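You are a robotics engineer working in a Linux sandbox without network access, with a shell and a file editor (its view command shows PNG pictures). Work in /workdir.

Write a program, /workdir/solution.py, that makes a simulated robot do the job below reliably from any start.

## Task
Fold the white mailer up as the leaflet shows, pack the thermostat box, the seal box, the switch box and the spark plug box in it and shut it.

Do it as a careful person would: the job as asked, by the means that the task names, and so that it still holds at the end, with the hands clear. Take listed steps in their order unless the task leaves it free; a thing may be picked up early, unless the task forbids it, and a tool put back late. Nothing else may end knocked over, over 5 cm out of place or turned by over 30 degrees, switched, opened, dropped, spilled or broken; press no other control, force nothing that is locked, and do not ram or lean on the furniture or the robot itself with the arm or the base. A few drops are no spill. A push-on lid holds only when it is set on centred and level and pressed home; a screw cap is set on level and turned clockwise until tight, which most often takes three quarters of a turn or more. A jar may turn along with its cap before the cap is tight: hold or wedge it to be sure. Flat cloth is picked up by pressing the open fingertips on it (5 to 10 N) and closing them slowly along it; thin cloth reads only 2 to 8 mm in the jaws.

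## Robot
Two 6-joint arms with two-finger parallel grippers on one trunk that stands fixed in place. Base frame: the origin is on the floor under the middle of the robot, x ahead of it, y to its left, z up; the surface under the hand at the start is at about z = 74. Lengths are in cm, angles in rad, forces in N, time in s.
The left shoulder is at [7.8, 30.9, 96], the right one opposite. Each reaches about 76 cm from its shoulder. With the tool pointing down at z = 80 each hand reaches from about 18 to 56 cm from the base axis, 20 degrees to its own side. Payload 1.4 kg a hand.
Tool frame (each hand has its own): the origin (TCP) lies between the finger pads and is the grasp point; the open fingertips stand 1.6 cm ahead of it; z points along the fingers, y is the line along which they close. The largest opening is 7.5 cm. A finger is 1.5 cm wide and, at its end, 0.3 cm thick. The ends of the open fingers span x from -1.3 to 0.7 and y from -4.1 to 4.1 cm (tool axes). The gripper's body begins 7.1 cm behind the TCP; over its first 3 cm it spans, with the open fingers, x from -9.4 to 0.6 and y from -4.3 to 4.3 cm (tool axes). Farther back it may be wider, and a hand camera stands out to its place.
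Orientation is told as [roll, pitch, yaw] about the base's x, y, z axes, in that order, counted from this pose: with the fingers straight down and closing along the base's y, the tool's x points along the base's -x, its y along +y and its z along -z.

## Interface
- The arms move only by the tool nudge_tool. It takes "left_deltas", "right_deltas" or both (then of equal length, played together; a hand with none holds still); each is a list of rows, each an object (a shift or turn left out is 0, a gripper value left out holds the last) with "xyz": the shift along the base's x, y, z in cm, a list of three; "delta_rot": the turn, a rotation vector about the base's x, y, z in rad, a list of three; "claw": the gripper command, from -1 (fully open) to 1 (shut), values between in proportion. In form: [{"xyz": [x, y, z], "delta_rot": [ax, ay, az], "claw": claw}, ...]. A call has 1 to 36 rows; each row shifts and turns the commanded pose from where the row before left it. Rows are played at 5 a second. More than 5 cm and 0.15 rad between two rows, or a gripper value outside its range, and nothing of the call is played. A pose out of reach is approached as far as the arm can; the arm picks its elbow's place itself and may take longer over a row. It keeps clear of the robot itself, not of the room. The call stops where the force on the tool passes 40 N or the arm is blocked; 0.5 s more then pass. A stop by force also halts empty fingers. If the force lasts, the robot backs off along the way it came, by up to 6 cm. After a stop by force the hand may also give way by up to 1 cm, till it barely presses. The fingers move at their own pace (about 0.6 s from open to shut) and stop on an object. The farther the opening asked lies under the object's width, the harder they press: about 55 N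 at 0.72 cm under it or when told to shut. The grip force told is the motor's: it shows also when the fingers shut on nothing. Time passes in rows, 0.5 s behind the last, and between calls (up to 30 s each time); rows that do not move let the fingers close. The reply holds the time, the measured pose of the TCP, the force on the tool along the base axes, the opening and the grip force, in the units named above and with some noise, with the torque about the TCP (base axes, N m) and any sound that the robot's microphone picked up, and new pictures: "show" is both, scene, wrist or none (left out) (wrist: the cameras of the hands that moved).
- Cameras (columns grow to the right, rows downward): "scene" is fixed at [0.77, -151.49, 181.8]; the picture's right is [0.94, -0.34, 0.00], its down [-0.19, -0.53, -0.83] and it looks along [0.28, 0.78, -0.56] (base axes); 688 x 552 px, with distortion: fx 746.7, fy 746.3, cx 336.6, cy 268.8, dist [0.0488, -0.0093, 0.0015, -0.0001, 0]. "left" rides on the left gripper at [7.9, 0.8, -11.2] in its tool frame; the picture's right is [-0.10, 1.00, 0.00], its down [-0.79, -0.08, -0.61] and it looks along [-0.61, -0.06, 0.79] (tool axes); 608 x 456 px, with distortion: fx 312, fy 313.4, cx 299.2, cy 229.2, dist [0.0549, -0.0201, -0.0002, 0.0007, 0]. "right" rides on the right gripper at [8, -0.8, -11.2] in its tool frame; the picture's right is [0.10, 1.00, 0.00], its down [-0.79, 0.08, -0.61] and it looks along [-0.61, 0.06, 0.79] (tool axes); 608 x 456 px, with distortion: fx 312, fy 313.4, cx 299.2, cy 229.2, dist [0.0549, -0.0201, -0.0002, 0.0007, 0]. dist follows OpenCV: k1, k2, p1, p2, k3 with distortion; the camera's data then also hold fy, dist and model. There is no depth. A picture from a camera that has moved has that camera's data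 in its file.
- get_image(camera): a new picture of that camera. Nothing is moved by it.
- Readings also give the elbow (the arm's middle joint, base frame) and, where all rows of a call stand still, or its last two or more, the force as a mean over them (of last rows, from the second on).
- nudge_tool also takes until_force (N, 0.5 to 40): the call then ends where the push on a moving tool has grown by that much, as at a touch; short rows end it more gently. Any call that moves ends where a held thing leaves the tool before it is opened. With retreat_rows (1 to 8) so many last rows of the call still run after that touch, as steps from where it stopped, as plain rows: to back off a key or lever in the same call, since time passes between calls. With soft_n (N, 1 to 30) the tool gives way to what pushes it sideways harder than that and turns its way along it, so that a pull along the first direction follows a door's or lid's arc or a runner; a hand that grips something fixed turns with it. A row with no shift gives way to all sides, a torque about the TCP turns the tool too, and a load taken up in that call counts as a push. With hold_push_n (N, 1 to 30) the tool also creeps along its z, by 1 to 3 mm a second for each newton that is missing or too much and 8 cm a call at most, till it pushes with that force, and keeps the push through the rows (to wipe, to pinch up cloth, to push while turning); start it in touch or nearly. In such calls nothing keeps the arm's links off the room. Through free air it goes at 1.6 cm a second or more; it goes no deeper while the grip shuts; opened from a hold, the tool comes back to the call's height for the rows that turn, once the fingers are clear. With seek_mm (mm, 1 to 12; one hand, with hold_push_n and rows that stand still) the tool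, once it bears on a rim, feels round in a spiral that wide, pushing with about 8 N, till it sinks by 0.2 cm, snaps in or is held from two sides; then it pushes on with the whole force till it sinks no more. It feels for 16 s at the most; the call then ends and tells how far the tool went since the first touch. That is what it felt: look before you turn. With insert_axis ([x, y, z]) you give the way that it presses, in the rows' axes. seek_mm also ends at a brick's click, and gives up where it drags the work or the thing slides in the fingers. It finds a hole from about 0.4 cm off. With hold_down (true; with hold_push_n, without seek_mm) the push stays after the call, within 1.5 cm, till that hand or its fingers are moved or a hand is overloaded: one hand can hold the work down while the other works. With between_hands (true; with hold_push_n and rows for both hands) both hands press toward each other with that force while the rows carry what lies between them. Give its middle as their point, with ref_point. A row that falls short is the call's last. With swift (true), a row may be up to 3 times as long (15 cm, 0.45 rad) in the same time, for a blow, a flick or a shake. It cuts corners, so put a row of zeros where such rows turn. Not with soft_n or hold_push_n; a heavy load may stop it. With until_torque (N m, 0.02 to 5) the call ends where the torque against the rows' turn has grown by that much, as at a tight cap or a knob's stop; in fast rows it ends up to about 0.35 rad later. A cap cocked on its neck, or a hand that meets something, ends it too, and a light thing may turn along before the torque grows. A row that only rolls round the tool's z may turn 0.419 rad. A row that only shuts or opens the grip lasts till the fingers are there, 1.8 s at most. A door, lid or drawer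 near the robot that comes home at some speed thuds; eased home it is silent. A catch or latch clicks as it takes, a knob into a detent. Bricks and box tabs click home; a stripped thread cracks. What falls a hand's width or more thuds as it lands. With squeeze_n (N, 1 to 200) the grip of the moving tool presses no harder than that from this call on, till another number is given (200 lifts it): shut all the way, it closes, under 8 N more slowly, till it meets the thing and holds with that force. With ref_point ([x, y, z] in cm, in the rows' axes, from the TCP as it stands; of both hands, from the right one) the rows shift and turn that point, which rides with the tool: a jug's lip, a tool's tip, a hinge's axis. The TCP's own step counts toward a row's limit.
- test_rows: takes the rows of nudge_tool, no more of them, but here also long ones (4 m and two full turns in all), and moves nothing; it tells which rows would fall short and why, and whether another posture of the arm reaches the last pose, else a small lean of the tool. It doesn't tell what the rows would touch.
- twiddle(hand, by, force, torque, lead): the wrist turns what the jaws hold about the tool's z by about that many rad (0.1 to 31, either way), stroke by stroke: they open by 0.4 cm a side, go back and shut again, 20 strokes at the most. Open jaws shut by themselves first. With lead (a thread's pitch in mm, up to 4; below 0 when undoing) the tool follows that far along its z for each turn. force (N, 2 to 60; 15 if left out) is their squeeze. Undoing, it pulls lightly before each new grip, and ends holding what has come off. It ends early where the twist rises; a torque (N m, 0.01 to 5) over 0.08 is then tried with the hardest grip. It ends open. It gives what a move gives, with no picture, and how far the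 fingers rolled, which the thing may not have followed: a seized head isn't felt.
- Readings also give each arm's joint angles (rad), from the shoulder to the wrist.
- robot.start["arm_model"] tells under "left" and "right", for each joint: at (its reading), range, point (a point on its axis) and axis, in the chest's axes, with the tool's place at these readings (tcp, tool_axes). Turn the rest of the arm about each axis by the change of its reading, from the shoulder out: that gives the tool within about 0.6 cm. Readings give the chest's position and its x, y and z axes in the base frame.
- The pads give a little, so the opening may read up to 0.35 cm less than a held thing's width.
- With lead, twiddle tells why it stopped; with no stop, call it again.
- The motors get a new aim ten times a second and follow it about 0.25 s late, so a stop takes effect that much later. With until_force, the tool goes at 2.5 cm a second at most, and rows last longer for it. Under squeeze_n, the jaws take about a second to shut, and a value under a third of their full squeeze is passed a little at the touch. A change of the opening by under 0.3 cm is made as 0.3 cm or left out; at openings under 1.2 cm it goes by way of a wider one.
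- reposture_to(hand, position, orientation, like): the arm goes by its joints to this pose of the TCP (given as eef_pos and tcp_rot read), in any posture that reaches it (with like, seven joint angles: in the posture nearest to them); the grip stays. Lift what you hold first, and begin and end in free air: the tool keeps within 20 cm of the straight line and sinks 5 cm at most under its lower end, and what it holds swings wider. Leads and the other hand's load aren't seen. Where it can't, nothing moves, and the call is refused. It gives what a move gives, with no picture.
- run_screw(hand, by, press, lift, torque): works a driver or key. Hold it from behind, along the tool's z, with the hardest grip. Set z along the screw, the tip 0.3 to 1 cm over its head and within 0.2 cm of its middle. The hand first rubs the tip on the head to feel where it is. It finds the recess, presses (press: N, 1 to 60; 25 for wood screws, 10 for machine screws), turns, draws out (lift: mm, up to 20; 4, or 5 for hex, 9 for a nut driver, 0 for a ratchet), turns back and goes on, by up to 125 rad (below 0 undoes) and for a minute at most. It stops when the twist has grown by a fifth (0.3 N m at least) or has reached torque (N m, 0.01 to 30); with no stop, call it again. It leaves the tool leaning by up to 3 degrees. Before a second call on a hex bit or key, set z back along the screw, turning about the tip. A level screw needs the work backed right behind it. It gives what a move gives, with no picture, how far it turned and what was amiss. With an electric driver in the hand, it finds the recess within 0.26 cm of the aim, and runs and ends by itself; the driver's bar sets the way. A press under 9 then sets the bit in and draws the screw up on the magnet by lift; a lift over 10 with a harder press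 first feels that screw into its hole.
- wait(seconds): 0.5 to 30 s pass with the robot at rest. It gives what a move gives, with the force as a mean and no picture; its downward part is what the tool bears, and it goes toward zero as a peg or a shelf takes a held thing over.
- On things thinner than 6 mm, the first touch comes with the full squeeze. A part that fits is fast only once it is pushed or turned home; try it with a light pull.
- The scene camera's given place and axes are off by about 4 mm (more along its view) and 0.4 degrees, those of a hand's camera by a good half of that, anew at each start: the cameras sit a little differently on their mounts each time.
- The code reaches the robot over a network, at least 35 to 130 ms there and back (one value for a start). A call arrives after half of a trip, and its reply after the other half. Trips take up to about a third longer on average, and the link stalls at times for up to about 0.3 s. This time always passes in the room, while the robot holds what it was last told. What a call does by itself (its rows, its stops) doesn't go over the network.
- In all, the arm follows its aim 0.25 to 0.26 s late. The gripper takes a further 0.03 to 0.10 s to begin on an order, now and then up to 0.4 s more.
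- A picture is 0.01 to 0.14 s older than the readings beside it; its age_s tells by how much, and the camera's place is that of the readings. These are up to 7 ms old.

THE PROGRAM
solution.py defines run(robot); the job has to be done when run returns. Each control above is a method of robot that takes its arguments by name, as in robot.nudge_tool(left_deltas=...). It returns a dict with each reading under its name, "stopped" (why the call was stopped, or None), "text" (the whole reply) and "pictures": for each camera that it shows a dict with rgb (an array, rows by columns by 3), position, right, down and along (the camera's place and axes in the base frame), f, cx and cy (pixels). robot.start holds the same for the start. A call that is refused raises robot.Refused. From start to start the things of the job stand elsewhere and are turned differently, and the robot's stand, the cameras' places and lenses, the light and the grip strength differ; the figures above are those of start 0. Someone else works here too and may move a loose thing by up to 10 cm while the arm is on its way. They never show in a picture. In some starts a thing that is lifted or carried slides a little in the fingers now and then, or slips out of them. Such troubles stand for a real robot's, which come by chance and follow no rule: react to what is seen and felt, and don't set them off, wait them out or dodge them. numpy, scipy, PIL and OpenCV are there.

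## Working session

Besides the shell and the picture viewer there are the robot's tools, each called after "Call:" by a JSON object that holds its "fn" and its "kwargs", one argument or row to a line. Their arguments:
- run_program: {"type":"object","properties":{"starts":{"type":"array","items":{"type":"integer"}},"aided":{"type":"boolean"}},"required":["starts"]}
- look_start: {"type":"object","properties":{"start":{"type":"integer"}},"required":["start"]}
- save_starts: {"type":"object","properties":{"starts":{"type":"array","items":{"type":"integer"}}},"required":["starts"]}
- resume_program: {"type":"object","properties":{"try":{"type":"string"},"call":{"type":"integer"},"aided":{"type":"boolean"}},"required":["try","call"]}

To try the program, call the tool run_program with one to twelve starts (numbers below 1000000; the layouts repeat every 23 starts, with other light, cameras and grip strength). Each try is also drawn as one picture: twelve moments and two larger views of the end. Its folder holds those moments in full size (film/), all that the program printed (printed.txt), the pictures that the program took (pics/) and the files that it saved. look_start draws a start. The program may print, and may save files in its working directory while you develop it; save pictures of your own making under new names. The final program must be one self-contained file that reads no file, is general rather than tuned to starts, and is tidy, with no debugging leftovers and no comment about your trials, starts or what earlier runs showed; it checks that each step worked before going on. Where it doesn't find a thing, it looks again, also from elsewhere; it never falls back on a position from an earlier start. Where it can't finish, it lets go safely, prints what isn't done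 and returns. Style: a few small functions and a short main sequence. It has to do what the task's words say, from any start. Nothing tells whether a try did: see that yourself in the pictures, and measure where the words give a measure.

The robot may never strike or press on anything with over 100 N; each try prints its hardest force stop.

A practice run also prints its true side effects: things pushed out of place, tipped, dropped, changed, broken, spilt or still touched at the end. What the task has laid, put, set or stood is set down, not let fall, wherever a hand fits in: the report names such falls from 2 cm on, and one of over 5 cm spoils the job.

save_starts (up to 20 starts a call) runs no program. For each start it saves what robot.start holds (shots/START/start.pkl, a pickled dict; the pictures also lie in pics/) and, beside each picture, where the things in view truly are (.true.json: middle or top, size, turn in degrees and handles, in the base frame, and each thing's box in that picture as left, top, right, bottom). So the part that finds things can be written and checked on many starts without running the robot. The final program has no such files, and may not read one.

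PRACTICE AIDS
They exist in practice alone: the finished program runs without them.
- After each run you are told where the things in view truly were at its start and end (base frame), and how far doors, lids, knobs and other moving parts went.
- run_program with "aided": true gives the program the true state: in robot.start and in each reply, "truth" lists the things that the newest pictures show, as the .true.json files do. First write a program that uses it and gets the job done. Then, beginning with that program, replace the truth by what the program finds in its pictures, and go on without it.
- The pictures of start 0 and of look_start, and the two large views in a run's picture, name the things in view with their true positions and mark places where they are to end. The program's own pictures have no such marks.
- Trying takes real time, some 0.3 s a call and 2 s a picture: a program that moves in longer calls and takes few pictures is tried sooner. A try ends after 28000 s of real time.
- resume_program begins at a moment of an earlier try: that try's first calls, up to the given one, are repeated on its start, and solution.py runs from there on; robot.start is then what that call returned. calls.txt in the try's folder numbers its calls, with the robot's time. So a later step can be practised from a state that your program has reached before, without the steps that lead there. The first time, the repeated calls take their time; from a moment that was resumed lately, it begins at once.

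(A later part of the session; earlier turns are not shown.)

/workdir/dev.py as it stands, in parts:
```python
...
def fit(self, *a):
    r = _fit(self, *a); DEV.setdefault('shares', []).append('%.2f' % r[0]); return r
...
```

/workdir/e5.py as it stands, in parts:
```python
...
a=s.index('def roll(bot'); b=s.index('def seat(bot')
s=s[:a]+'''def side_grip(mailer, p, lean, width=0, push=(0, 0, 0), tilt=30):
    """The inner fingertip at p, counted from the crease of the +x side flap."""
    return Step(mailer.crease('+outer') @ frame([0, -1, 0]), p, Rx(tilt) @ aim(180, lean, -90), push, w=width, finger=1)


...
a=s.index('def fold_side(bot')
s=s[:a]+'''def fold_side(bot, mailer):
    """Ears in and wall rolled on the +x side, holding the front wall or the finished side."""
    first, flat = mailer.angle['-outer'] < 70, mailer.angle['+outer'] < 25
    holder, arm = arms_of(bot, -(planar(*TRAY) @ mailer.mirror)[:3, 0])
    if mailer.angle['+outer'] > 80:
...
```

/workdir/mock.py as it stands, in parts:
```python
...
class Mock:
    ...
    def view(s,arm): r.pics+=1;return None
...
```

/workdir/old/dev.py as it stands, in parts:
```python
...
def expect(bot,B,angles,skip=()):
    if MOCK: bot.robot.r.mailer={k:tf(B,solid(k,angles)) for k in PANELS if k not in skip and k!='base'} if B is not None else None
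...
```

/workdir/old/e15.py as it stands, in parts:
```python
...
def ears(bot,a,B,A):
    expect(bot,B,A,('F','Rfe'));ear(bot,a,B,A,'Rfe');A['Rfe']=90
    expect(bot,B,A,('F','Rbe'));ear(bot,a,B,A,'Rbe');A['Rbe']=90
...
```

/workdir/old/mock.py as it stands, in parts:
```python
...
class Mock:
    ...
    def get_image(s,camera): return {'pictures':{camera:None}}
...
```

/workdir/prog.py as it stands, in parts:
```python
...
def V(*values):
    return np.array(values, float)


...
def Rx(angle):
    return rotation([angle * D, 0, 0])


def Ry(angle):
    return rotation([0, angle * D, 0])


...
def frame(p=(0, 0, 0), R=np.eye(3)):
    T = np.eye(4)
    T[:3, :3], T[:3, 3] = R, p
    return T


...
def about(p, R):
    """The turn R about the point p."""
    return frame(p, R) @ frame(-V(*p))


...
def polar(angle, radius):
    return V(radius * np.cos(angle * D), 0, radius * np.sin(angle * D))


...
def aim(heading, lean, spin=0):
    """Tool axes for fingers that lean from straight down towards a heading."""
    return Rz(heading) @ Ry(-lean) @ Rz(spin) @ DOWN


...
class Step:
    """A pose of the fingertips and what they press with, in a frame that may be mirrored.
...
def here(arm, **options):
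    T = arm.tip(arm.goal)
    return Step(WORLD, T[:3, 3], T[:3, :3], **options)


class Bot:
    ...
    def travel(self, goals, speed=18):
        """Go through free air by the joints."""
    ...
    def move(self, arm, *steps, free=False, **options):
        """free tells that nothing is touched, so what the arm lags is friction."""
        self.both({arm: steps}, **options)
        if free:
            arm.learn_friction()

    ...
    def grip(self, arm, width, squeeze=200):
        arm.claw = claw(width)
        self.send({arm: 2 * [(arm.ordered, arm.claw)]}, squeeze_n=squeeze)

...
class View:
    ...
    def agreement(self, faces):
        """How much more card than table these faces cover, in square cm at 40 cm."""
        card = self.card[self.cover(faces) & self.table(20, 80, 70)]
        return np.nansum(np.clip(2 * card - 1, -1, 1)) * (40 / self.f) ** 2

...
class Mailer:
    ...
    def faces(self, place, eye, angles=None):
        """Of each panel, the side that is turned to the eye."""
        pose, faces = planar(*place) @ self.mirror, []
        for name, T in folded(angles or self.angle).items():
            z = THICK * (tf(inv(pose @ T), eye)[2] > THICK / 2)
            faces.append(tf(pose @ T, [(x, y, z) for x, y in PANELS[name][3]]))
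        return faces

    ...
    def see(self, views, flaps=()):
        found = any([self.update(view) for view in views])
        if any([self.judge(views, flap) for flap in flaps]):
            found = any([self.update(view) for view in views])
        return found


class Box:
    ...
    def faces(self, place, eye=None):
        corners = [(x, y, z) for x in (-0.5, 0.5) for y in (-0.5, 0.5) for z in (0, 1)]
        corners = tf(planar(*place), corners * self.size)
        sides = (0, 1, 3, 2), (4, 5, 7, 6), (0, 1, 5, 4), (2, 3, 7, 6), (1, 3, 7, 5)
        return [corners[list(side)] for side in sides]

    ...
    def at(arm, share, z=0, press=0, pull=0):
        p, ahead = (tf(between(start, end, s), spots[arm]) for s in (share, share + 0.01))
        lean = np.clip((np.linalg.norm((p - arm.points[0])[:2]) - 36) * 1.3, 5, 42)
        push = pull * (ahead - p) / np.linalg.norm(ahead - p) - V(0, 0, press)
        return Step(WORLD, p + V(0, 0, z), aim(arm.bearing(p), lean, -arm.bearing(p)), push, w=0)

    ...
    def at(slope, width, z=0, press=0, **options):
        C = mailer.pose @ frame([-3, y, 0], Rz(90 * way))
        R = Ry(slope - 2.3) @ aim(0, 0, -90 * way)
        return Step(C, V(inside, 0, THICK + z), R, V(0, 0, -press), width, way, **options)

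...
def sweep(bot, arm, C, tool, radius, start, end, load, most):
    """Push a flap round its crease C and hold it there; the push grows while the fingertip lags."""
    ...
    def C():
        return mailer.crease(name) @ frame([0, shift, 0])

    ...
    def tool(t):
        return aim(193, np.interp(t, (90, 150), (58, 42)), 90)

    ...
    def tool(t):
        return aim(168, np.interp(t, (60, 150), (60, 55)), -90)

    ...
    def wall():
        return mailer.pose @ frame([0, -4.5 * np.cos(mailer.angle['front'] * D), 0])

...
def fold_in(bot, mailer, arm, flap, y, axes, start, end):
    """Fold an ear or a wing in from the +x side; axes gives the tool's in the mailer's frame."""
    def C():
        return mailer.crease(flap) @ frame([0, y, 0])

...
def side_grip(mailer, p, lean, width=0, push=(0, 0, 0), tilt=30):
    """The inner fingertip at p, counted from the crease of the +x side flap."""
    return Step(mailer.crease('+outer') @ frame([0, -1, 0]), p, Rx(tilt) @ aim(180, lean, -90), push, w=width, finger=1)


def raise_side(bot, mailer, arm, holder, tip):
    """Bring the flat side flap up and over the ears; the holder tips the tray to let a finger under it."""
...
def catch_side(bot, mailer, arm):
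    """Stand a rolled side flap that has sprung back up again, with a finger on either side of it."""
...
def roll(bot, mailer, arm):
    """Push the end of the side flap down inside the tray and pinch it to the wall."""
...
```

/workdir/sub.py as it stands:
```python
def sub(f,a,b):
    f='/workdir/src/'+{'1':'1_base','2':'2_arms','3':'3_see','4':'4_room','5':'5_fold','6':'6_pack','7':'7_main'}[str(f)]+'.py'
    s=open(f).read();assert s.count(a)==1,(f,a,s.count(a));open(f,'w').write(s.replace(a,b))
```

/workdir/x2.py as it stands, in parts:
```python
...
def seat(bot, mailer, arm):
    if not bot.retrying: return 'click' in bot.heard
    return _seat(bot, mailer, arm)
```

View /tmp/a.png

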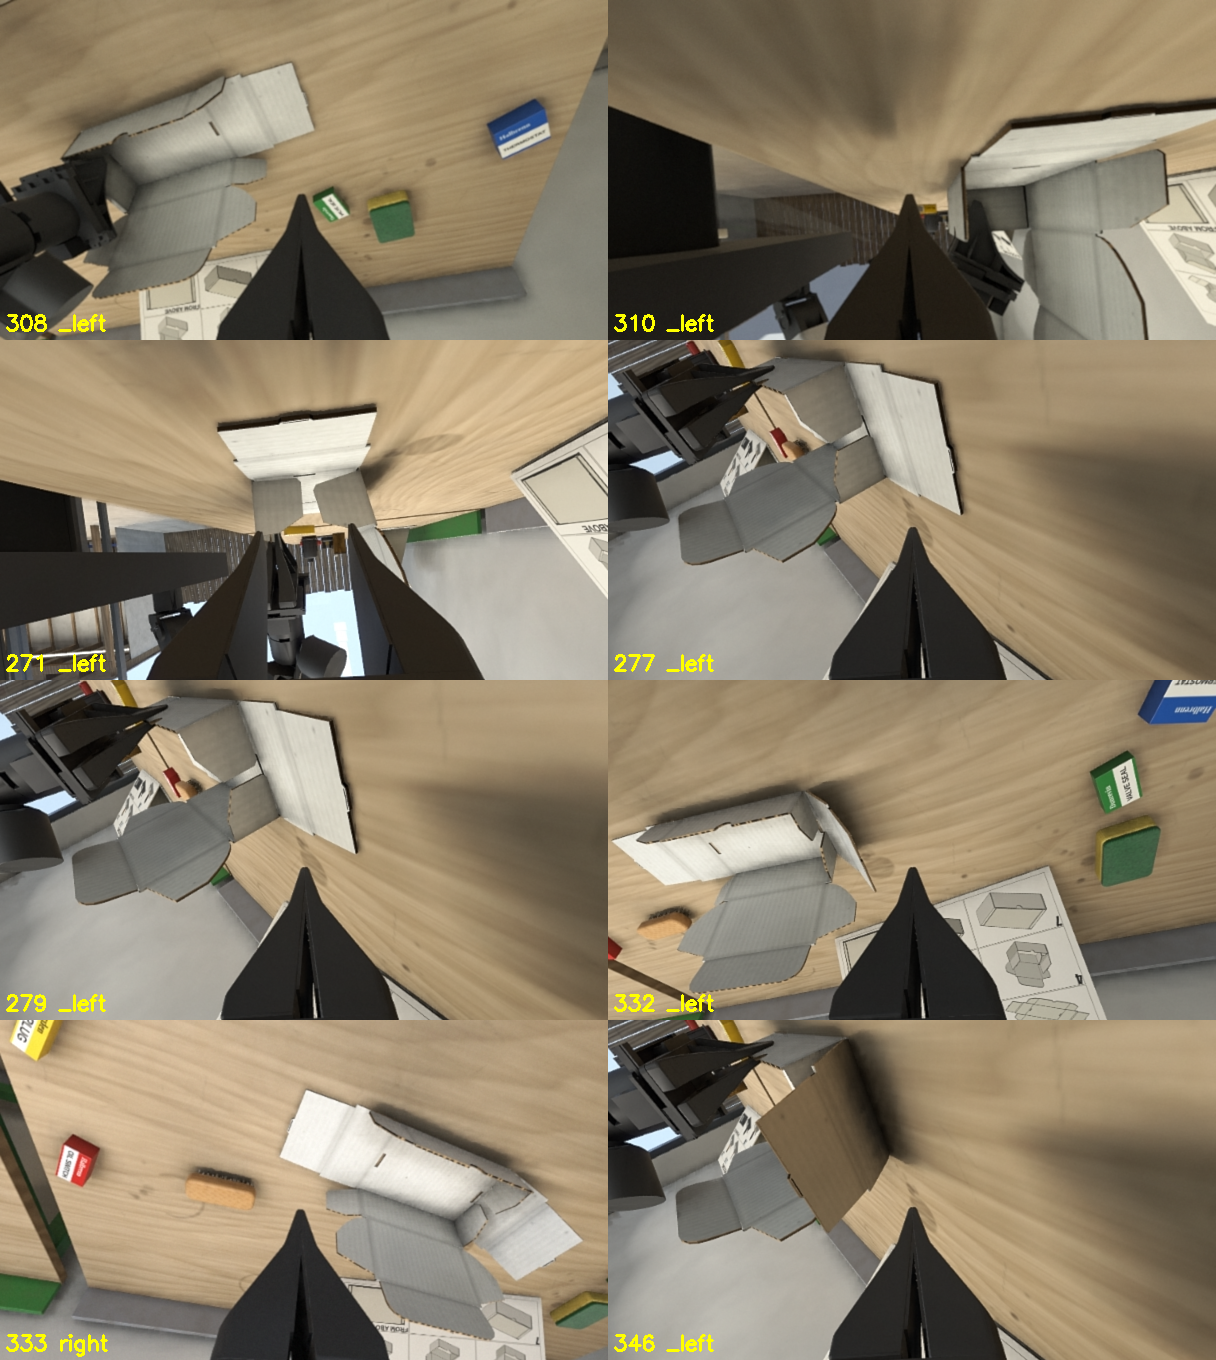

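```bash
cd /workdir && cat > probe.py <<'EOF'
def run(robot):
    s = robot.start
    for k in ('left', 'right'):
        print(k, s[k + '_eef_pos'], s[k + '_tcp_rot'], s[k + '_ft_force'], s[k + '_opening'], file=open('log.txt', 'a'))
    for c in ('left', 'right', 'scene'):
        r = robot.get_image(camera=c)
        t = r.get('truth') or []
        for x in (t['things'] if isinstance(t, dict) else t):
            if x['name'].startswith('white'):
                print(x['name'][6:], x.get('now'), x.get('centre'), x.get('yaw'), x.get('tilt'), file=open('log.txt', 'a'))
EOF
cp probe.py solution.py; sed -n 278,292p runs/071_start1027/calls.txt | tr '\n' ';'; echo; sed -n 308,321p runs/071_start1025/calls.txt | tr '\n' ';'; echo; grep "raise_side\|roll:" runs/072_start1027/log.txt | head -10 | sed -E 's/:[0-9]+//g; s/fold_side>//' | cut -c1-150
```

```text
278 466.7 s nudge_tool;279 466.8 s get_image;280 468.7 s nudge_tool;281 471.4 s nudge_tool;282 473.4 s nudge_tool;283 476.1 s nudge_tool;284 478.9 s nudge_tool;285 481.3 s nudge_tool;286 482.5 s nudge_tool;287 483.5 s nudge_tool;288 484.8 s nudge_tool;289 485.8 s nudge_tool;290 487.0 s nudge_tool;291 488.1 s nudge_tool;292 489.2 s wait;
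308 512.3 s get_image;309 516.4 s nudge_tool;310 516.5 s get_image;311 518.4 s nudge_tool;312 519.6 s nudge_tool;313 520.8 s nudge_tool;314 522.1 s nudge_tool;315 523.3 s nudge_tool;316 524.8 s nudge_tool;317 526.0 s nudge_tool;318 529.5 s wait;319 532.0 s nudge_tool;320 533.8 s nudge_tool;321 533.9 s get_image;
275 t460 raise_side>approach>travel L(25.8 -1.2 6.9)e(-0.1 -0.2 -0.3)F(-1 -1 -1)o0.00 |  
276   see l raise_side>approach>check_place 0.89 ok err(-0.53 1.05 1.4) sd 0.16 cpu 0.1 +back ear 86/82
277 t462 raise_side R(-5.1 -4.4 3.9)e(-0.3 0.3 -0.3)F(-1 -4 -1)o0.22 | M(41.3 -1.0 -92 z1.1 t6) B=90 
278 t465 raise_side L(19.5 -1.1 0.8)e(0.0 -0.1 -0.2)F(3 3 -2)o0.00 |  
279 t467 raise_side L(19.4 -1.2 2.2)e(-0.0 -0.2 -0.4)F(2 2 -3)o0.00 R(-4.9 -5.1 2.6)e(-0.4 -0.1 -0.5)F(-2 2 18)o0.22 | M(41.1 -1.0 -93 z0.2 t0) Lo=10 
280 t470 raise_side L(9.8 -0.8 7.8)e(-0.6 -0.2 0.5)F(-0 3 -1)o3.37 | Lo=89 Lbe=89 
281 t472 raise_side L(8.1 -1.1 5.2)e(-0.2 -0.3 -0.1)F(0 -4 5)o3.39 | Lt=98 Li=11 
282 t476 roll L(6.9 -0.6 1.6)e(-0.6 0.4 0.4)F(1 -1 2)o3.28 | B=86 Li=56 
283 t477 roll L(8.0 -0.5 1.6)e(-0.4 0.5 0.4)F(-3 1 -2)o0.88 | Lt=74 Li=106 
284 t478 roll>grip L(7.9 -0.5 1.6)e(-0.4 0.5 0.4)F(-3 1 -2)o0.86 |  
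```

Call:
{"fn": "resume_program", "kwargs": {
  "try": "071_start1027",
  "call": 283,
  "aided": true
}}

```text
start 1027: the program ran to its end; ended at 476 s after 3 calls; force stops 0; side effects: parcel front is still touched; parcel left inner is still touched; picture: runs/073_start1027/film.png
truly, at the start (base frame, cm): white mailer middle [42.2, 12.2, 74.1], turned -156.0 degrees; thermostat box middle [40.5, 48.2, 75.3], turned -108.0 degrees; white mailer inside top [42.4, 11.8, 74.3], turned -156.0 degrees; seal box middle [38.9, 37.2, 74.9], turned -101.0 degrees; switch box middle [34.5, -24.8, 75.3], turned -8.0 degrees; spark plug box middle [31.8, -14.1, 75.1], turned 59.0 degrees; white mailer right inner wall middle [25.7, 4.8, 74.1], turned to -0.0 degrees (shut 90.0, open 0.0); white mailer right wall top middle [28.5, 6.1, 74.1], turned to -0.0 degrees (shut 90.0, open 0.0); white mailer right back ear middle [35.6, 0.6, 74.1], turned to 0.0 degrees (shut 90.0, open 0.0); white mailer right outer wall middle [31.5, 7.4, 74.1], turned to -0.0 degrees (shut 90.0, open 0.0); white mailer right lid wing middle [39.8, -6.4, 74.1], turned to 0.0 degrees (shut 90.0, open 0.0); white mailer right front ear middle [29.2, 15.0, 74.1], turned to -0.0 degrees (shut 90.0, open 0.0); white mailer front wall middle [39.0, 19.5, 74.1], turned to 0.0 degrees (shut 90.0, open 0.0); white mailer back wall middle [45.5, 4.8, 74.1], turned to -0.0 degrees (shut 90.0, open 0.0); white mailer lid middle [48.7, -2.4, 74.1], turned to -0.0 degrees (shut 90.0, open 0.0); white mailer left front ear middle [48.9, 23.8, 74.1], turned to -0.0 degrees (shut 90.0, open 0.0)
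truly, at the end (base frame, cm): white mailer middle [41.1, -1.8, 74.2], turned -93.0 degrees; thermostat box middle [40.5, 48.2, 75.3], turned -108.0 degrees; white mailer inside top [41.5, -1.8, 74.3], turned -93.0 degrees; switch box middle [52.8, -48.8, 75.3], turned -22.0 degrees; white mailer left inner wall middle [41.7, 7.6, 83.4], turned to 3.7 degrees (shut 90.0, open 0.0); white mailer left wall top middle [41.7, 7.7, 80.3], turned to 4.5 degrees (shut 90.0, open 0.0); white mailer front wall middle [36.1, -1.5, 77.0], turned to 91.1 degrees (shut 90.0, open 0.0); white mailer right front ear middle [35.4, -12.2, 76.9], turned to -0.4 degrees (shut 90.0, open 0.0); white mailer left outer wall middle [41.6, 7.3, 77.1], turned to 83.7 degrees (shut 90.0, open 0.0); white mailer left lid wing middle [47.0, 7.7, 85.0], turned to 0.6 degrees (shut 90.0, open 0.0); white mailer left front ear middle [38.8, 6.8, 76.9], turned to 89.7 degrees (shut 90.0, open 0.0); white mailer left back ear middle [44.6, 6.6, 77.0], turned to 88.8 degrees (shut 90.0, open 0.0); white mailer right outer wall middle [40.5, -13.5, 74.2], turned to 0.8 degrees (shut 90.0, open 0.0); white mailer back wall middle [46.3, -2.1, 77.1], turned to 88.9 degrees (shut 90.0, open 0.0); white mailer right wall top middle [40.3, -16.8, 74.2], turned to -0.0 degrees (shut 90.0, open 0.0); white mailer right back ear middle [46.8, -12.6, 76.9], turned to -27.9 degrees (shut 90.0, open 0.0)
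truly, parts that move: white mailer right inner wall turns from 90 (shut) to 0 (open) degrees: -0 at the start, -0 to -0 on the way, -0 at the end; white mailer right wall top turns from 90 (shut) to 0 (open) degrees: -0 at the start, -0 to -0 on the way, -0 at the end; white mailer right back ear turns from 90 (shut) to 0 (open) degrees: 0 at the start, -55.8 to 0.2 on the way, -27.9 at the end; white mailer right outer wall turns from 90 (shut) to 0 (open) degrees: -0 at the start, -0 to 2 on the way, 0.8 at the end; white mailer right lid wing turns from 90 (shut) to 0 (open) degrees: 0 at the start, 0 to 0.2 on the way, 0.2 at the end; white mailer right front ear turns from 90 (shut) to 0 (open) degrees: -0 at the start, -13.9 to -0 on the way, -0.4 at the end; white mailer front wall turns from 90 (shut) to 0 (open) degrees: 0 at the start, 0 to 141.5 on the way, 91.1 at the end; white mailer back wall turns from 90 (shut) to 0 (open) degrees: -0 at the start, -0 to 154.2 on the way, 88.9 at the end
```

```bash
cd /workdir && head -2 runs/073_start1027/log.txt; ls runs/073_start1027/pics | tr '\n' ' '; python3 - <<'EOF'
import cv2,glob,numpy as np
fs=sorted(glob.glob('/workdir/runs/073_start1027/pics/*.png'))[-3:]
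ims=[cv2.imread(f) for f in fs]
ims=[im if im.shape[0]==456 else cv2.resize(im,(568,456)) for im in ims]
cv2.imwrite('/tmp/a.png',np.hstack(ims))
EOF
```

```text
left [40.36, 9.67, 83.84] [-0.571, -0.593, -0.096] [3.8, -0.3, -0.1] 3.41
right [35.88, -6.59, 78.12] [0.03, -0.412, 1.501] [0.1, -3.7, 22.3] 0.24
327_left.json 327_left.png 328_right.json 328_right.png 329_scene.json 329_scene.png 
```

View /tmp/a.png

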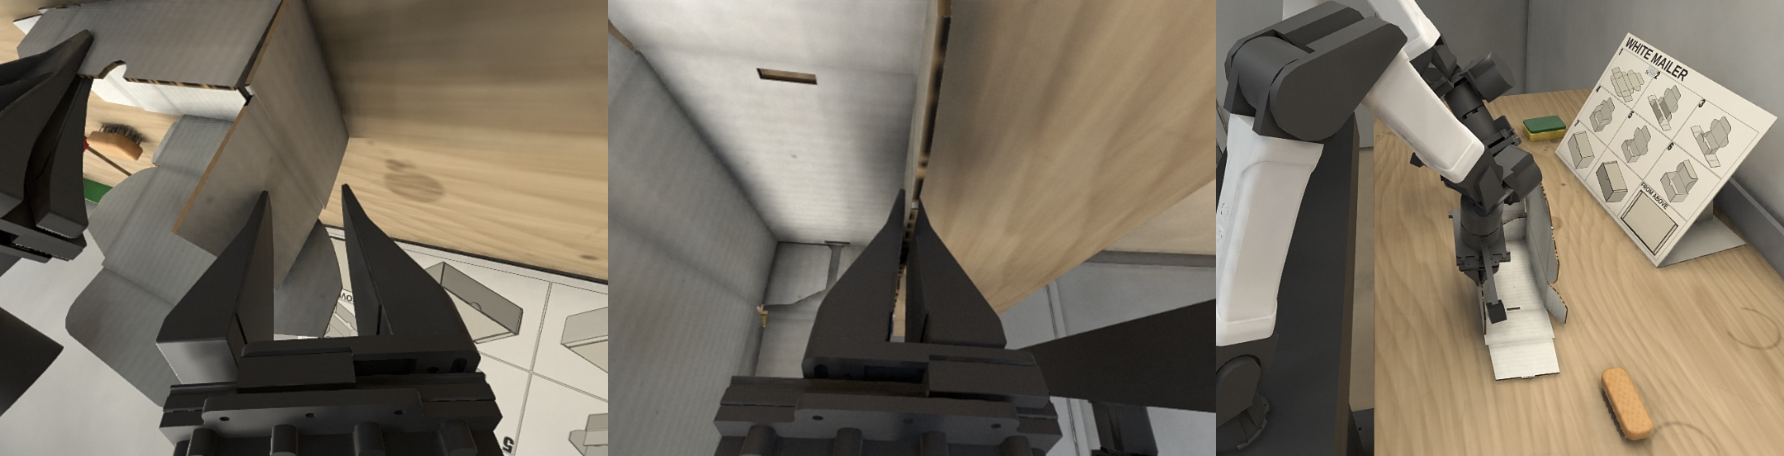

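Call:
{"fn": "resume_program", "kwargs": {
  "try": "071_start1027",
  "call": 284,
  "aided": true
}}

```text
start 1027: the program ran to its end; ended at 479 s after 3 calls; force stops 0; side effects: parcel front is still touched; parcel left inner is still touched; picture: runs/074_start1027/film.png
truly, at the start (base frame, cm): white mailer middle [42.2, 12.2, 74.1], turned -156.0 degrees; thermostat box middle [40.5, 48.2, 75.3], turned -108.0 degrees; white mailer inside top [42.4, 11.8, 74.3], turned -156.0 degrees; seal box middle [38.9, 37.2, 74.9], turned -101.0 degrees; switch box middle [34.5, -24.8, 75.3], turned -8.0 degrees; spark plug box middle [31.8, -14.1, 75.1], turned 59.0 degrees; white mailer right inner wall middle [25.7, 4.8, 74.1], turned to -0.0 degrees (shut 90.0, open 0.0); white mailer right wall top middle [28.5, 6.1, 74.1], turned to -0.0 degrees (shut 90.0, open 0.0); white mailer right back ear middle [35.6, 0.6, 74.1], turned to 0.0 degrees (shut 90.0, open 0.0); white mailer right outer wall middle [31.5, 7.4, 74.1], turned to -0.0 degrees (shut 90.0, open 0.0); white mailer right lid wing middle [39.8, -6.4, 74.1], turned to 0.0 degrees (shut 90.0, open 0.0); white mailer right front ear middle [29.2, 15.0, 74.1], turned to -0.0 degrees (shut 90.0, open 0.0); white mailer front wall middle [39.0, 19.5, 74.1], turned to 0.0 degrees (shut 90.0, open 0.0); white mailer back wall middle [45.5, 4.8, 74.1], turned to -0.0 degrees (shut 90.0, open 0.0); white mailer lid middle [48.7, -2.4, 74.1], turned to -0.0 degrees (shut 90.0, open 0.0); white mailer left front ear middle [48.9, 23.8, 74.1], turned to -0.0 degrees (shut 90.0, open 0.0)
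truly, at the end (base frame, cm): white mailer middle [41.1, -1.8, 74.2], turned -93.0 degrees; thermostat box middle [40.5, 48.2, 75.3], turned -108.0 degrees; white mailer inside top [41.5, -1.8, 74.3], turned -93.0 degrees; seal box middle [49.2, 43.5, 74.9], turned -162.0 degrees; white mailer left front ear middle [38.8, 6.8, 76.9], turned to 89.7 degrees (shut 90.0, open 0.0); white mailer left wall top middle [41.6, 7.1, 80.3], turned to 4.0 degrees (shut 90.0, open 0.0); white mailer left outer wall middle [41.6, 7.1, 77.1], turned to 89.0 degrees (shut 90.0, open 0.0); white mailer front wall middle [36.1, -1.5, 77.0], turned to 91.1 degrees (shut 90.0, open 0.0); white mailer left inner wall middle [41.6, 6.8, 83.4], turned to 3.4 degrees (shut 90.0, open 0.0); white mailer right front ear middle [35.4, -12.2, 76.9], turned to -0.4 degrees (shut 90.0, open 0.0); white mailer left back ear middle [44.6, 6.5, 77.0], turned to 89.4 degrees (shut 90.0, open 0.0); white mailer right outer wall middle [40.5, -13.5, 74.2], turned to 0.8 degrees (shut 90.0, open 0.0); white mailer left lid wing middle [47.0, 7.7, 85.0], turned to 0.6 degrees (shut 90.0, open 0.0); white mailer back wall middle [46.3, -2.1, 77.1], turned to 88.8 degrees (shut 90.0, open 0.0); white mailer right wall top middle [40.3, -16.8, 74.2], turned to -0.0 degrees (shut 90.0, open 0.0); white mailer right back ear middle [46.8, -12.6, 76.9], turned to -27.9 degrees (shut 90.0, open 0.0)
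truly, parts that move: white mailer right inner wall turns from 90 (shut) to 0 (open) degrees: -0 at the start, -0 to -0 on the way, -0 at the end; white mailer right wall top turns from 90 (shut) to 0 (open) degrees: -0 at the start, -0 to -0 on the way, -0 at the end; white mailer right back ear turns from 90 (shut) to 0 (open) degrees: 0 at the start, -27.9 to 0 on the way, -27.9 at the end; white mailer right outer wall turns from 90 (shut) to 0 (open) degrees: -0 at the start, -0 to 0.8 on the way, 0.8 at the end; white mailer right lid wing turns from 90 (shut) to 0 (open) degrees: 0 at the start, 0 to 0.2 on the way, 0.2 at the end; white mailer right front ear turns from 90 (shut) to 0 (open) degrees: -0 at the start, -0.4 to -0 on the way, -0.4 at the end; white mailer front wall turns from 90 (shut) to 0 (open) degrees: 0 at the start, 0 to 91.1 on the way, 91.1 at the end; white mailer back wall turns from 90 (shut) to 0 (open) degrees: -0 at the start, -0 to 88.9 on the way, 88.8 at the end
```

```bash
cd /workdir && head -2 runs/074_start1027/log.txt; cat > pp.py <<'EOF'
import cv2,glob,sys,numpy as np
fs=sorted(glob.glob('/workdir/runs/%s*/pics/*.png'%sys.argv[1]))[-3:]
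ims=[cv2.imread(f) for f in fs[:2]]
cv2.imwrite('/tmp/a.png',np.hstack(ims)[:380])
EOF
python3 pp.py 074
```

```text
left [38.71, 8.99, 79.9] [-0.225, -0.517, -0.11] [-1.8, 2.3, 1.7] 3.41
right [35.88, -6.58, 78.13] [0.03, -0.412, 1.501] [0.1, -4.0, 22.8] 0.24
```

View /tmp/a.png

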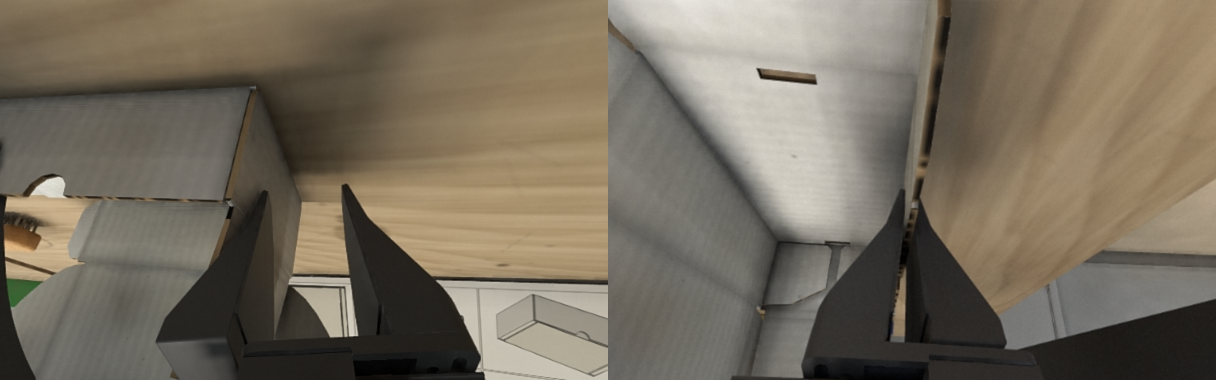

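Call:
{"fn": "resume_program", "kwargs": {
  "try": "071_start1025",
  "call": 314,
  "aided": true
}}

```text
start 1025: the program ran to its end; ended at 522 s after 3 calls; force stops 1, the hardest at 40 N; side effects: parcel left front ear is still touched; parcel right side is still touched; parcel right inner is still touched; picture: runs/075_start1025/film.png
truly, at the start (base frame, cm): white mailer middle [52.5, -5.0, 74.1], turned 65.0 degrees; thermostat box middle [40.0, 34.9, 75.3], turned 136.0 degrees; white mailer inside top [52.1, -4.8, 74.3], turned 65.0 degrees; seal box middle [53.4, 38.0, 74.9], turned -106.0 degrees; switch box middle [44.2, -42.3, 75.3], turned 80.0 degrees; spark plug box middle [34.1, -43.7, 75.1], turned 144.0 degrees; white mailer tuck flap middle [31.1, 4.7, 74.1], turned to -0.0 degrees (shut 90.0, open 0.0); white mailer left inner wall middle [45.0, -21.5, 74.1], turned to -0.0 degrees (shut 90.0, open 0.0); white mailer left back ear middle [40.8, -11.5, 74.1], turned to 0.0 degrees (shut 90.0, open 0.0); white mailer left wall top middle [46.3, -18.6, 74.1], turned to -0.0 degrees (shut 90.0, open 0.0); white mailer lid middle [38.0, 1.6, 74.1], turned to -0.0 degrees (shut 90.0, open 0.0); white mailer left lid wing middle [33.9, -7.3, 74.1], turned to 0.0 degrees (shut 90.0, open 0.0); white mailer left outer wall middle [47.6, -15.7, 74.1], turned to -0.0 degrees (shut 90.0, open 0.0); white mailer right lid wing middle [42.0, 10.5, 74.1], turned to 0.0 degrees (shut 90.0, open 0.0); white mailer back wall middle [45.1, -1.7, 74.1], turned to -0.0 degrees (shut 90.0, open 0.0); white mailer left front ear middle [55.2, -18.1, 74.1], turned to -0.0 degrees (shut 90.0, open 0.0)
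truly, at the end (base frame, cm): white mailer middle [41.9, 1.2, 74.1], turned -88.0 degrees; thermostat box middle [53.5, 48.1, 75.3], turned 112.0 degrees; white mailer inside top [42.3, 1.2, 74.3], turned -88.0 degrees; seal box middle [60.2, 21.5, 74.9], turned -163.0 degrees; white mailer right front ear middle [39.3, -7.4, 76.9], turned to 89.5 degrees (shut 90.0, open 0.0); white mailer right inner wall middle [42.2, -7.0, 77.2], turned to 98.3 degrees (shut 90.0, open 0.0); white mailer right outer wall middle [42.2, -7.6, 77.1], turned to 90.0 degrees (shut 90.0, open 0.0); white mailer right wall top middle [42.2, -7.3, 80.0], turned to 82.1 degrees (shut 90.0, open 0.0); white mailer left front ear middle [38.4, 10.5, 76.9], turned to 66.2 degrees (shut 90.0, open 0.0); white mailer left outer wall middle [41.5, 12.9, 74.2], turned to 0.6 degrees (shut 90.0, open 0.0); white mailer right back ear middle [45.2, -7.2, 77.0], turned to 89.5 degrees (shut 90.0, open 0.0); white mailer left wall top middle [41.3, 16.2, 74.2], turned to 0.1 degrees (shut 90.0, open 0.0); white mailer left back ear middle [47.6, 12.0, 76.9], turned to -22.9 degrees (shut 90.0, open 0.0); white mailer left inner wall middle [41.2, 19.3, 74.3], turned to 0.0 degrees (shut 90.0, open 0.0); white mailer left lid wing middle [47.0, 11.2, 85.0], turned to 0.1 degrees (shut 90.0, open 0.0); white mailer front wall middle [36.7, 1.0, 77.0], turned to 89.5 degrees (shut 90.0, open 0.0)
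truly, parts that move: white mailer tuck flap turns from 90 (shut) to 0 (open) degrees: -0 at the start, -0 to 48.5 on the way, 18.4 at the end; white mailer left inner wall turns from 90 (shut) to 0 (open) degrees: -0 at the start, -0 to -0 on the way, 0 at the end; white mailer left back ear turns from 90 (shut) to 0 (open) degrees: 0 at the start, -47.2 to 0.1 on the way, -22.9 at the end; white mailer left wall top turns from 90 (shut) to 0 (open) degrees: -0 at the start, -0 to 0.1 on the way, 0.1 at the end; white mailer lid turns from 90 (shut) to 0 (open) degrees: -0 at the start, -11.3 to 1.6 on the way, -0.2 at the end; white mailer left lid wing turns from 90 (shut) to 0 (open) degrees: 0 at the start, 0 to 0.1 on the way, 0.1 at the end; white mailer left outer wall turns from 90 (shut) to 0 (open) degrees: -0 at the start, -0 to 3.6 on the way, 0.6 at the end; white mailer right lid wing turns from 90 (shut) to 0 (open) degrees: 0 at the start, 0 to 1.5 on the way, 1.4 at the end
```

```bash
cd /workdir && head -2 runs/075_start1025/log.txt; python3 pp.py 075; awk '/^## 6/{f=1} f' runs/072_start1025/log.txt | sed -E 's/:[0-9]+//g; s/fold_side>//; s/fold_ears>//' | cut -c1-130 | sed -n 6,18p
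```

```text
left [40.48, 12.45, 78.87] [0.112, -0.932, -1.621] [-3.8, 1.5, 1.9] 0.0
right [39.39, -5.95, 78.04] [0.052, -0.565, 0.042] [-3.9, 0.0, 17.9] 0.88
337 t569 take_wall R(-8.2 -1.4 2.0)e(0.3 -0.4 -0.2)F(1 -1 13)o0.88 |  
338   see l check_place 0.89 ok err(-1.57 -0.61 -1.0) sd 0.17 cpu 0.1 tuck 18/13
339 t573 fold_in>approach>travel L(19.2 -8.7 3.0)e(0.3 -0.1 -0.2)F(-0 -1 2)o0.00 |  
340   see l fold_in>approach>check_place 0.77 ok err(-1.51 -0.64 -0.9) sd 0.18 cpu 0.1 tuck 18/13 +front ear -0/-7
341 t575 fold_in L(12.1 -7.1 3.3)e(0.0 0.1 0.2)F(1 -2 2)o0.00 |  
342 t576 fold_in>sweep L(12.1 -4.9 3.5)e(-0.1 0.8 0.3)F(-1 -3 2)o0.00 | Lfe=6 
343 t578 fold_in>sweep L(11.6 -4.0 3.1)e(-0.1 -0.6 -0.1)F(1 -5 1)o0.00 | Lfe=27 
344 t579 fold_in>sweep L(10.8 -2.0 3.4)e(-0.1 0.4 0.2)F(2 -3 1)o0.00 | Lfe=58 
345 t580 fold_in>sweep L(9.0 -1.1 3.4)e(-0.0 0.4 0.2)F(1 -3 1)o0.00 | Lfe=88 
346 t581 fold_in>sweep L(7.3 -1.6 3.2)e(0.1 0.1 -0.1)F(1 2 2)o0.00 | Lfe=116 
347 t582 fold_in>sweep L(5.9 -2.5 3.3)e(0.1 0.1 0.1)F(0 4 -1)o0.00 | Lfe=144 
348 t584 fold_in>sweep L(5.2 -2.9 3.4)e(-0.2 0.2 0.2)F(1 3 -2)o0.00 | Lfe=154 
349 t587 fold_in>sweep>wait |  
```

View /tmp/a.png

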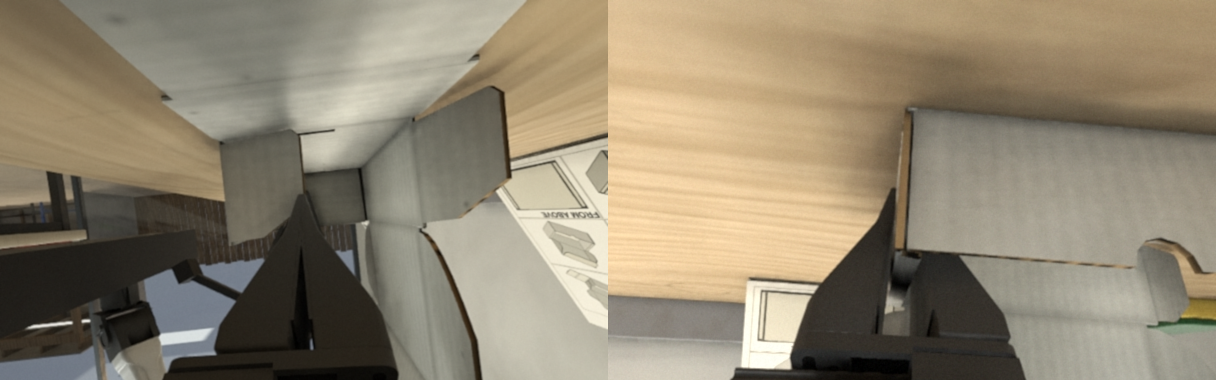

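```bash
cd /workdir && cat > e10.py <<'EOF'
from sub import sub
sub(3,'''        """Give up the expected angle of a flap if another one explains both the areas and the edges better."""
        def area(angle):
            return sum(view.agreement(self.faces(self.place, view.eye, self.angle | {flap: angle})) for view in views)

        def edges(angle):
            self.angle[flap] = angle
            return sum(self.fit(view, self.place, self.cov)[0] for view in views)

        expected = self.angle[flap]
        least = area(expected) + 6
        best = self.angle[flap] = max([expected, *(a for a in range(-70, 121, 10) if area(a) > least)], key=edges)
        if best != expected:
            self.expect({flap: best}, 8)
        return best != expected
''','''        """Give up the expected angle of a flap if another one explains both the areas and the edges better."""
        def area(option):
            return sum(view.agreement(self.faces(self.place, view.eye, expected | option)) for view in views)

        def edges(option):
            self.angle = expected | option
            return sum(self.fit(view, self.place, self.cov)[0] for view in views)

        expected, options = self.angle, [{flap: angle} for angle in range(-70, 121, 10)]
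        if flap == '+outer':
            options += [option | {'+top': 5, '+inner': 5} for option in options]
        least = area({}) + 6
        best = max([{}, *(option for option in options if area(option) > least)], key=edges)
        self.angle = expected
        self.expect(best, 8)
        return bool(best)
''')
sub(5,"def fold_in(bot, mailer, arm, flap, y, axes, start, end):","def fold_in(bot, mailer, arm, flap, y, radius, axes, start, end):")
sub(5,"""lambda: Step(C(), polar(start, 4.1) + polar(start + 18, 7), tool(0), w=0))
    bot.move(arm, Step(C(), polar(start, 4.1), tool(0)), speed=8, free=True)
    sweep(bot, arm, C(), tool, 3.7, start, end, 3, 25)
    bot.move(arm, *[Step(C(), polar(t, 3.8), tool(t)) for t in (125, 100, 70)],""",
"""lambda: Step(C(), polar(start, 4.1) + polar(start + 18, 7), tool(0), w=0))
    bot.move(arm, Step(C(), polar(start, 4.1), tool(0)), speed=8, free=True)
    sweep(bot, arm, C(), tool, radius, start, end, 3, 25)
    bot.move(arm, *[Step(C(), polar(t, radius + 0.1), tool(t)) for t in (125, 100, 70)],""")
sub(5,"""    ears = {'+front ear': (-8.2, lambda share: aim(180, 55)),
            '+back ear': (8.2, lambda share: aim(168 - 30 * share, 55, 14 - 10 * share))}
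    for _ in range(4):
        for flap, (y, axes) in ears.items():
            if mailer.angle[flap] < 55:
                fold_in(bot, mailer, arm, flap, y, axes, min(mailer.angle[flap], -5) - 24, 152)
        bot.travel({arm: at(24, 7)})
        mailer.see([bot.view(arm)], ears)
        if all(mailer.angle[flap] >= 55 for flap in ears):
""","""    ears = {'+front ear': (-7.9, lambda share: aim(180, 55)),
            '+back ear': (7.9, lambda share: aim(168 - 30 * share, 55, 14 - 10 * share))}
    out = list(ears)
    for _ in range(4):
        for flap in out:
            y, axes = ears[flap]
            fold_in(bot, mailer, arm, flap, y, 3.1, axes, min(mailer.angle[flap], -5) - 24, 152)
        bot.travel({arm: at(24, 7)})
        mailer.see([bot.view(arm)], ears)
        out = [flap for flap in ears if mailer.angle[flap] < 55]
        if not out:
""")
sub(6,"fold_in(bot, mailer, arm, '+wing', 16, lambda share: aim(168 - 38 * share, 62, 14 - 10 * share), -22, 170)",
"fold_in(bot, mailer, arm, '+wing', 16, 3.7, lambda share: aim(168 - 38 * share, 62, 14 - 10 * share), -22, 170)")
sub(5,'''    """Bring the flat side flap up and over the ears; the holder tips the tray to let a finger under it."""
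    def low(x, z):
        return side_grip(mailer, V(x, 0, z), 58, tilt=12)
''','''    """Bring the side flap up and over the ears; the holder tips the tray to let a finger under it."""
    def low(x, z):
        return side_grip(mailer, V(x, 0, z), 58, tilt=12)

    def up(u):
        t = 25 + 67 * u
        return side_grip(mailer, polar(t, 10.4 - 1.5 * u) - polar(t + 90, 0.4), 58 - 28 * u, 4.2 * u * u,
                         polar(t + 90, 1), 12 + 18 * u)

    def over(t):
        radius, width = np.interp(t, (140, 195), (3.1, 2.1)), np.interp(t, (170, 195), (4.2, 3.3))
        return side_grip(mailer, V(0, 0, 5.81) + polar(t, radius) - polar(t + 90, 0.35), 43 - t / 7, width,
                         polar(t + 90, 3.5 + bot.retrying))
''')
sub(5,'''    bot.move(arm, *[side_grip(mailer, polar(t, 10.4 - 2.5 * u) - polar(t + 90, 0.4), 58 - 28 * u, 3.4 * u * u,
                              polar(t + 90, 1), 12 + 18 * u)
                    for u, t in zip(np.linspace(0, 1, 6), np.linspace(25, 92, 6))], speed=10, rest=0)
    bot.move(arm, *[side_grip(mailer, V(0, 0, 5.81) + polar(t, 2.1) - polar(t + 90, 0.35), 43 - t / 7, 3.3, polar(t + 90, 3.5))
                    for t in (110, 130, 150, 170, 185, 195)], speed=4, rest=0)
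''','''    bot.move(arm, *map(up, np.linspace(0, 1, 6)), speed=10, rest=0)
    bot.move(arm, *map(over, (110, 130, 150, 170, 185, 195)), speed=4, rest=0)
''')
sub(5,'''    """Push the end of the side flap down inside the tray and pinch it to the wall."""''',
'''    """Push the end of the side flap down inside the tray; tells whether it is then pinched to the wall."""''')
sub(5,"""    bot.grip(arm, 0, squeeze=35)
""","""    bot.grip(arm, 0, squeeze=35)
    return arm.opening > 0.5
""")
sub(5,"""    first, flat = number == 1, mailer.angle['+outer'] < 25
""","""    first, flat = number == 1, mailer.angle['+outer'] < 25
    rolled = not flat and mailer.angle['+inner'] > 35
""")
sub(5,"""    if flat:
        raise_side(bot, mailer, arm, holder, about((-8.8, 5.15, 0), Rx(-5) @ Ry(-5)) if first else
                   about((-8.8, 0, 0), Ry(-7.5)) @ frame([0, 0, 0.3]))
    else:
        catch_side(bot, mailer, arm)
    roll(bot, mailer, arm)
    bot.move(holder, here(holder, push=(0, 0, -6), rows=3))
    if seat(bot, mailer, arm):
""","""    if rolled:
        catch_side(bot, mailer, arm)
    else:
        raise_side(bot, mailer, arm, holder, about((-8.8, 5.15, 0), Rx(-5) @ Ry(-5)) if first else
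                   about((-8.8, 0, 0), Ry(-7.5)) @ frame([0, 0, 0.3]))
    pinched = roll(bot, mailer, arm)
    bot.move(holder, here(holder, push=(0, 0, -6), rows=3))
    if pinched and seat(bot, mailer, arm):
""")
EOF
python3 e10.py && ./build && grep -n "def judge" -A4 dev.py | head -6; grep -h "roll:[0-9]*>grip" runs/06[4578]_*/log.txt runs/072*/log.txt | grep -o "o[0-9.]* " | sort | uniq -c | tr '\n' ' '; cat x2.py | head -30; EVERY=4 timeout 500 python3 mock.py 0,4 2>&1 | tail -12 | cut -c1-160
```

```text
83:def judge(self, views, flap):
84-    a = self.angle[flap]; r = _judge(self, views, flap)
85-    if r: log('  JUDGE', flap, round(a), '->', self.angle[flap], 'true', true_angle(self, flap))
86-    return r
87-Mailer.fit, Mailer.update, Box.find, Mailer.judge = fit, update, find_box, judge
      2 o0.24        1 o0.84        6 o0.85       20 o0.86        9 o0.87       10 o0.88        5 o0.89        1 o2.19  _seat = seat
def seat(bot, mailer, arm):
    if not bot.retrying: return 'click' in bot.heard
    return _seat(bot, mailer, arm)
start 0 time 707 calls 323 pics 113 place [ 40.5   0.  -90. ]
   park switch box -> [ 53.  -47.  -19.9] 
   park seal box -> [37.  47.  28.8] 
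   park thermostat box -> [47.  43.  17.6] 
   park spark plug box -> [ 57.  -37.  172.2] 
   [fold_side:1380, stand_back:1256, brace:1245] {l +wing: (0.0, f3+1)}
   not ok fold the first side
   not ok fold the second side
   not ok fold the left wing
   not ok fold the right wing
   not ok shut the lid
start 4 time 750 calls 343 pics 123 place [ 40.5   0.  -90. ]
```

```bash
cd /workdir && ls && cat build && wc -l src/* && ls runs | tail -20
```

```text
L
LS
S
SH
__pycache__
bak
build
bx.py
cam.py
crop.py
dev.py
e1.py
e10.py
e2.py
e3.py
e4.py
e5.py
e6.py
e7.py
e8.py
e9.py
ends.py
ev.py
hf.py
inb.py
jd.py
lg
lk.py
mk
mock.py
ms.py
old
pics
pp.py
probe.py
prog.py
pv.py
rb.py
rb2.py
rb3.py
replay.py
runs
shape.py
shots
show_truth.py
solution.py
src
start0
sub.py
sv.py
t1.py
t2.py
t3.py
tb.py
v1
x1.py
x2.py
#!/bin/bash
# ./build            -> prog.py only;  ./build final -> solution.py;  [CK=...] [STOP=name] ./build dev -> solution.py with dev wrapper
python3 - <<'PY'
import glob
open('prog.py','w').write('\n\n\n'.join(open(f).read().strip('\n') for f in sorted(glob.glob('src/[1-9]*.py')))+'\n')
PY
python3 -m py_compile prog.py || exit 1
[ "$1" = final ] && cp prog.py solution.py
if [ "$1" = dev ]; then cat prog.py dev.py $EXTRA > solution.py; echo "STOP='$STOP'" >> solution.py
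python3 - <<'PY'
import os,pickle,base64,zlib
cks=os.environ.get('CK','').split()
if cks:
    ck=[pickle.load(open(c,'rb')) for c in cks];print('calls',[c['n'] for c in ck])
    open('solution.py','a').write("RESUME='%s'\n"%base64.b64encode(zlib.compress(pickle.dumps(ck))).decode())
PY
python3 -m py_compile solution.py; fi
  165 src/1_base.py
  297 src/2_arms.py
  339 src/3_see.py
  245 src/4_room.py
  354 src/5_fold.py
  154 src/6_pack.py
  101 src/7_main.py
 1655 total
068_start46
068_start47
069_start42
070_start1015
070_start1016
070_start1018
070_start1020
070_start1021
070_start1022
071_start1023
071_start1025
071_start1027
071_start1029
071_start1032
071_start1034
072_start1025
072_start1027
073_start1027
074_start1027
075_start1025
```

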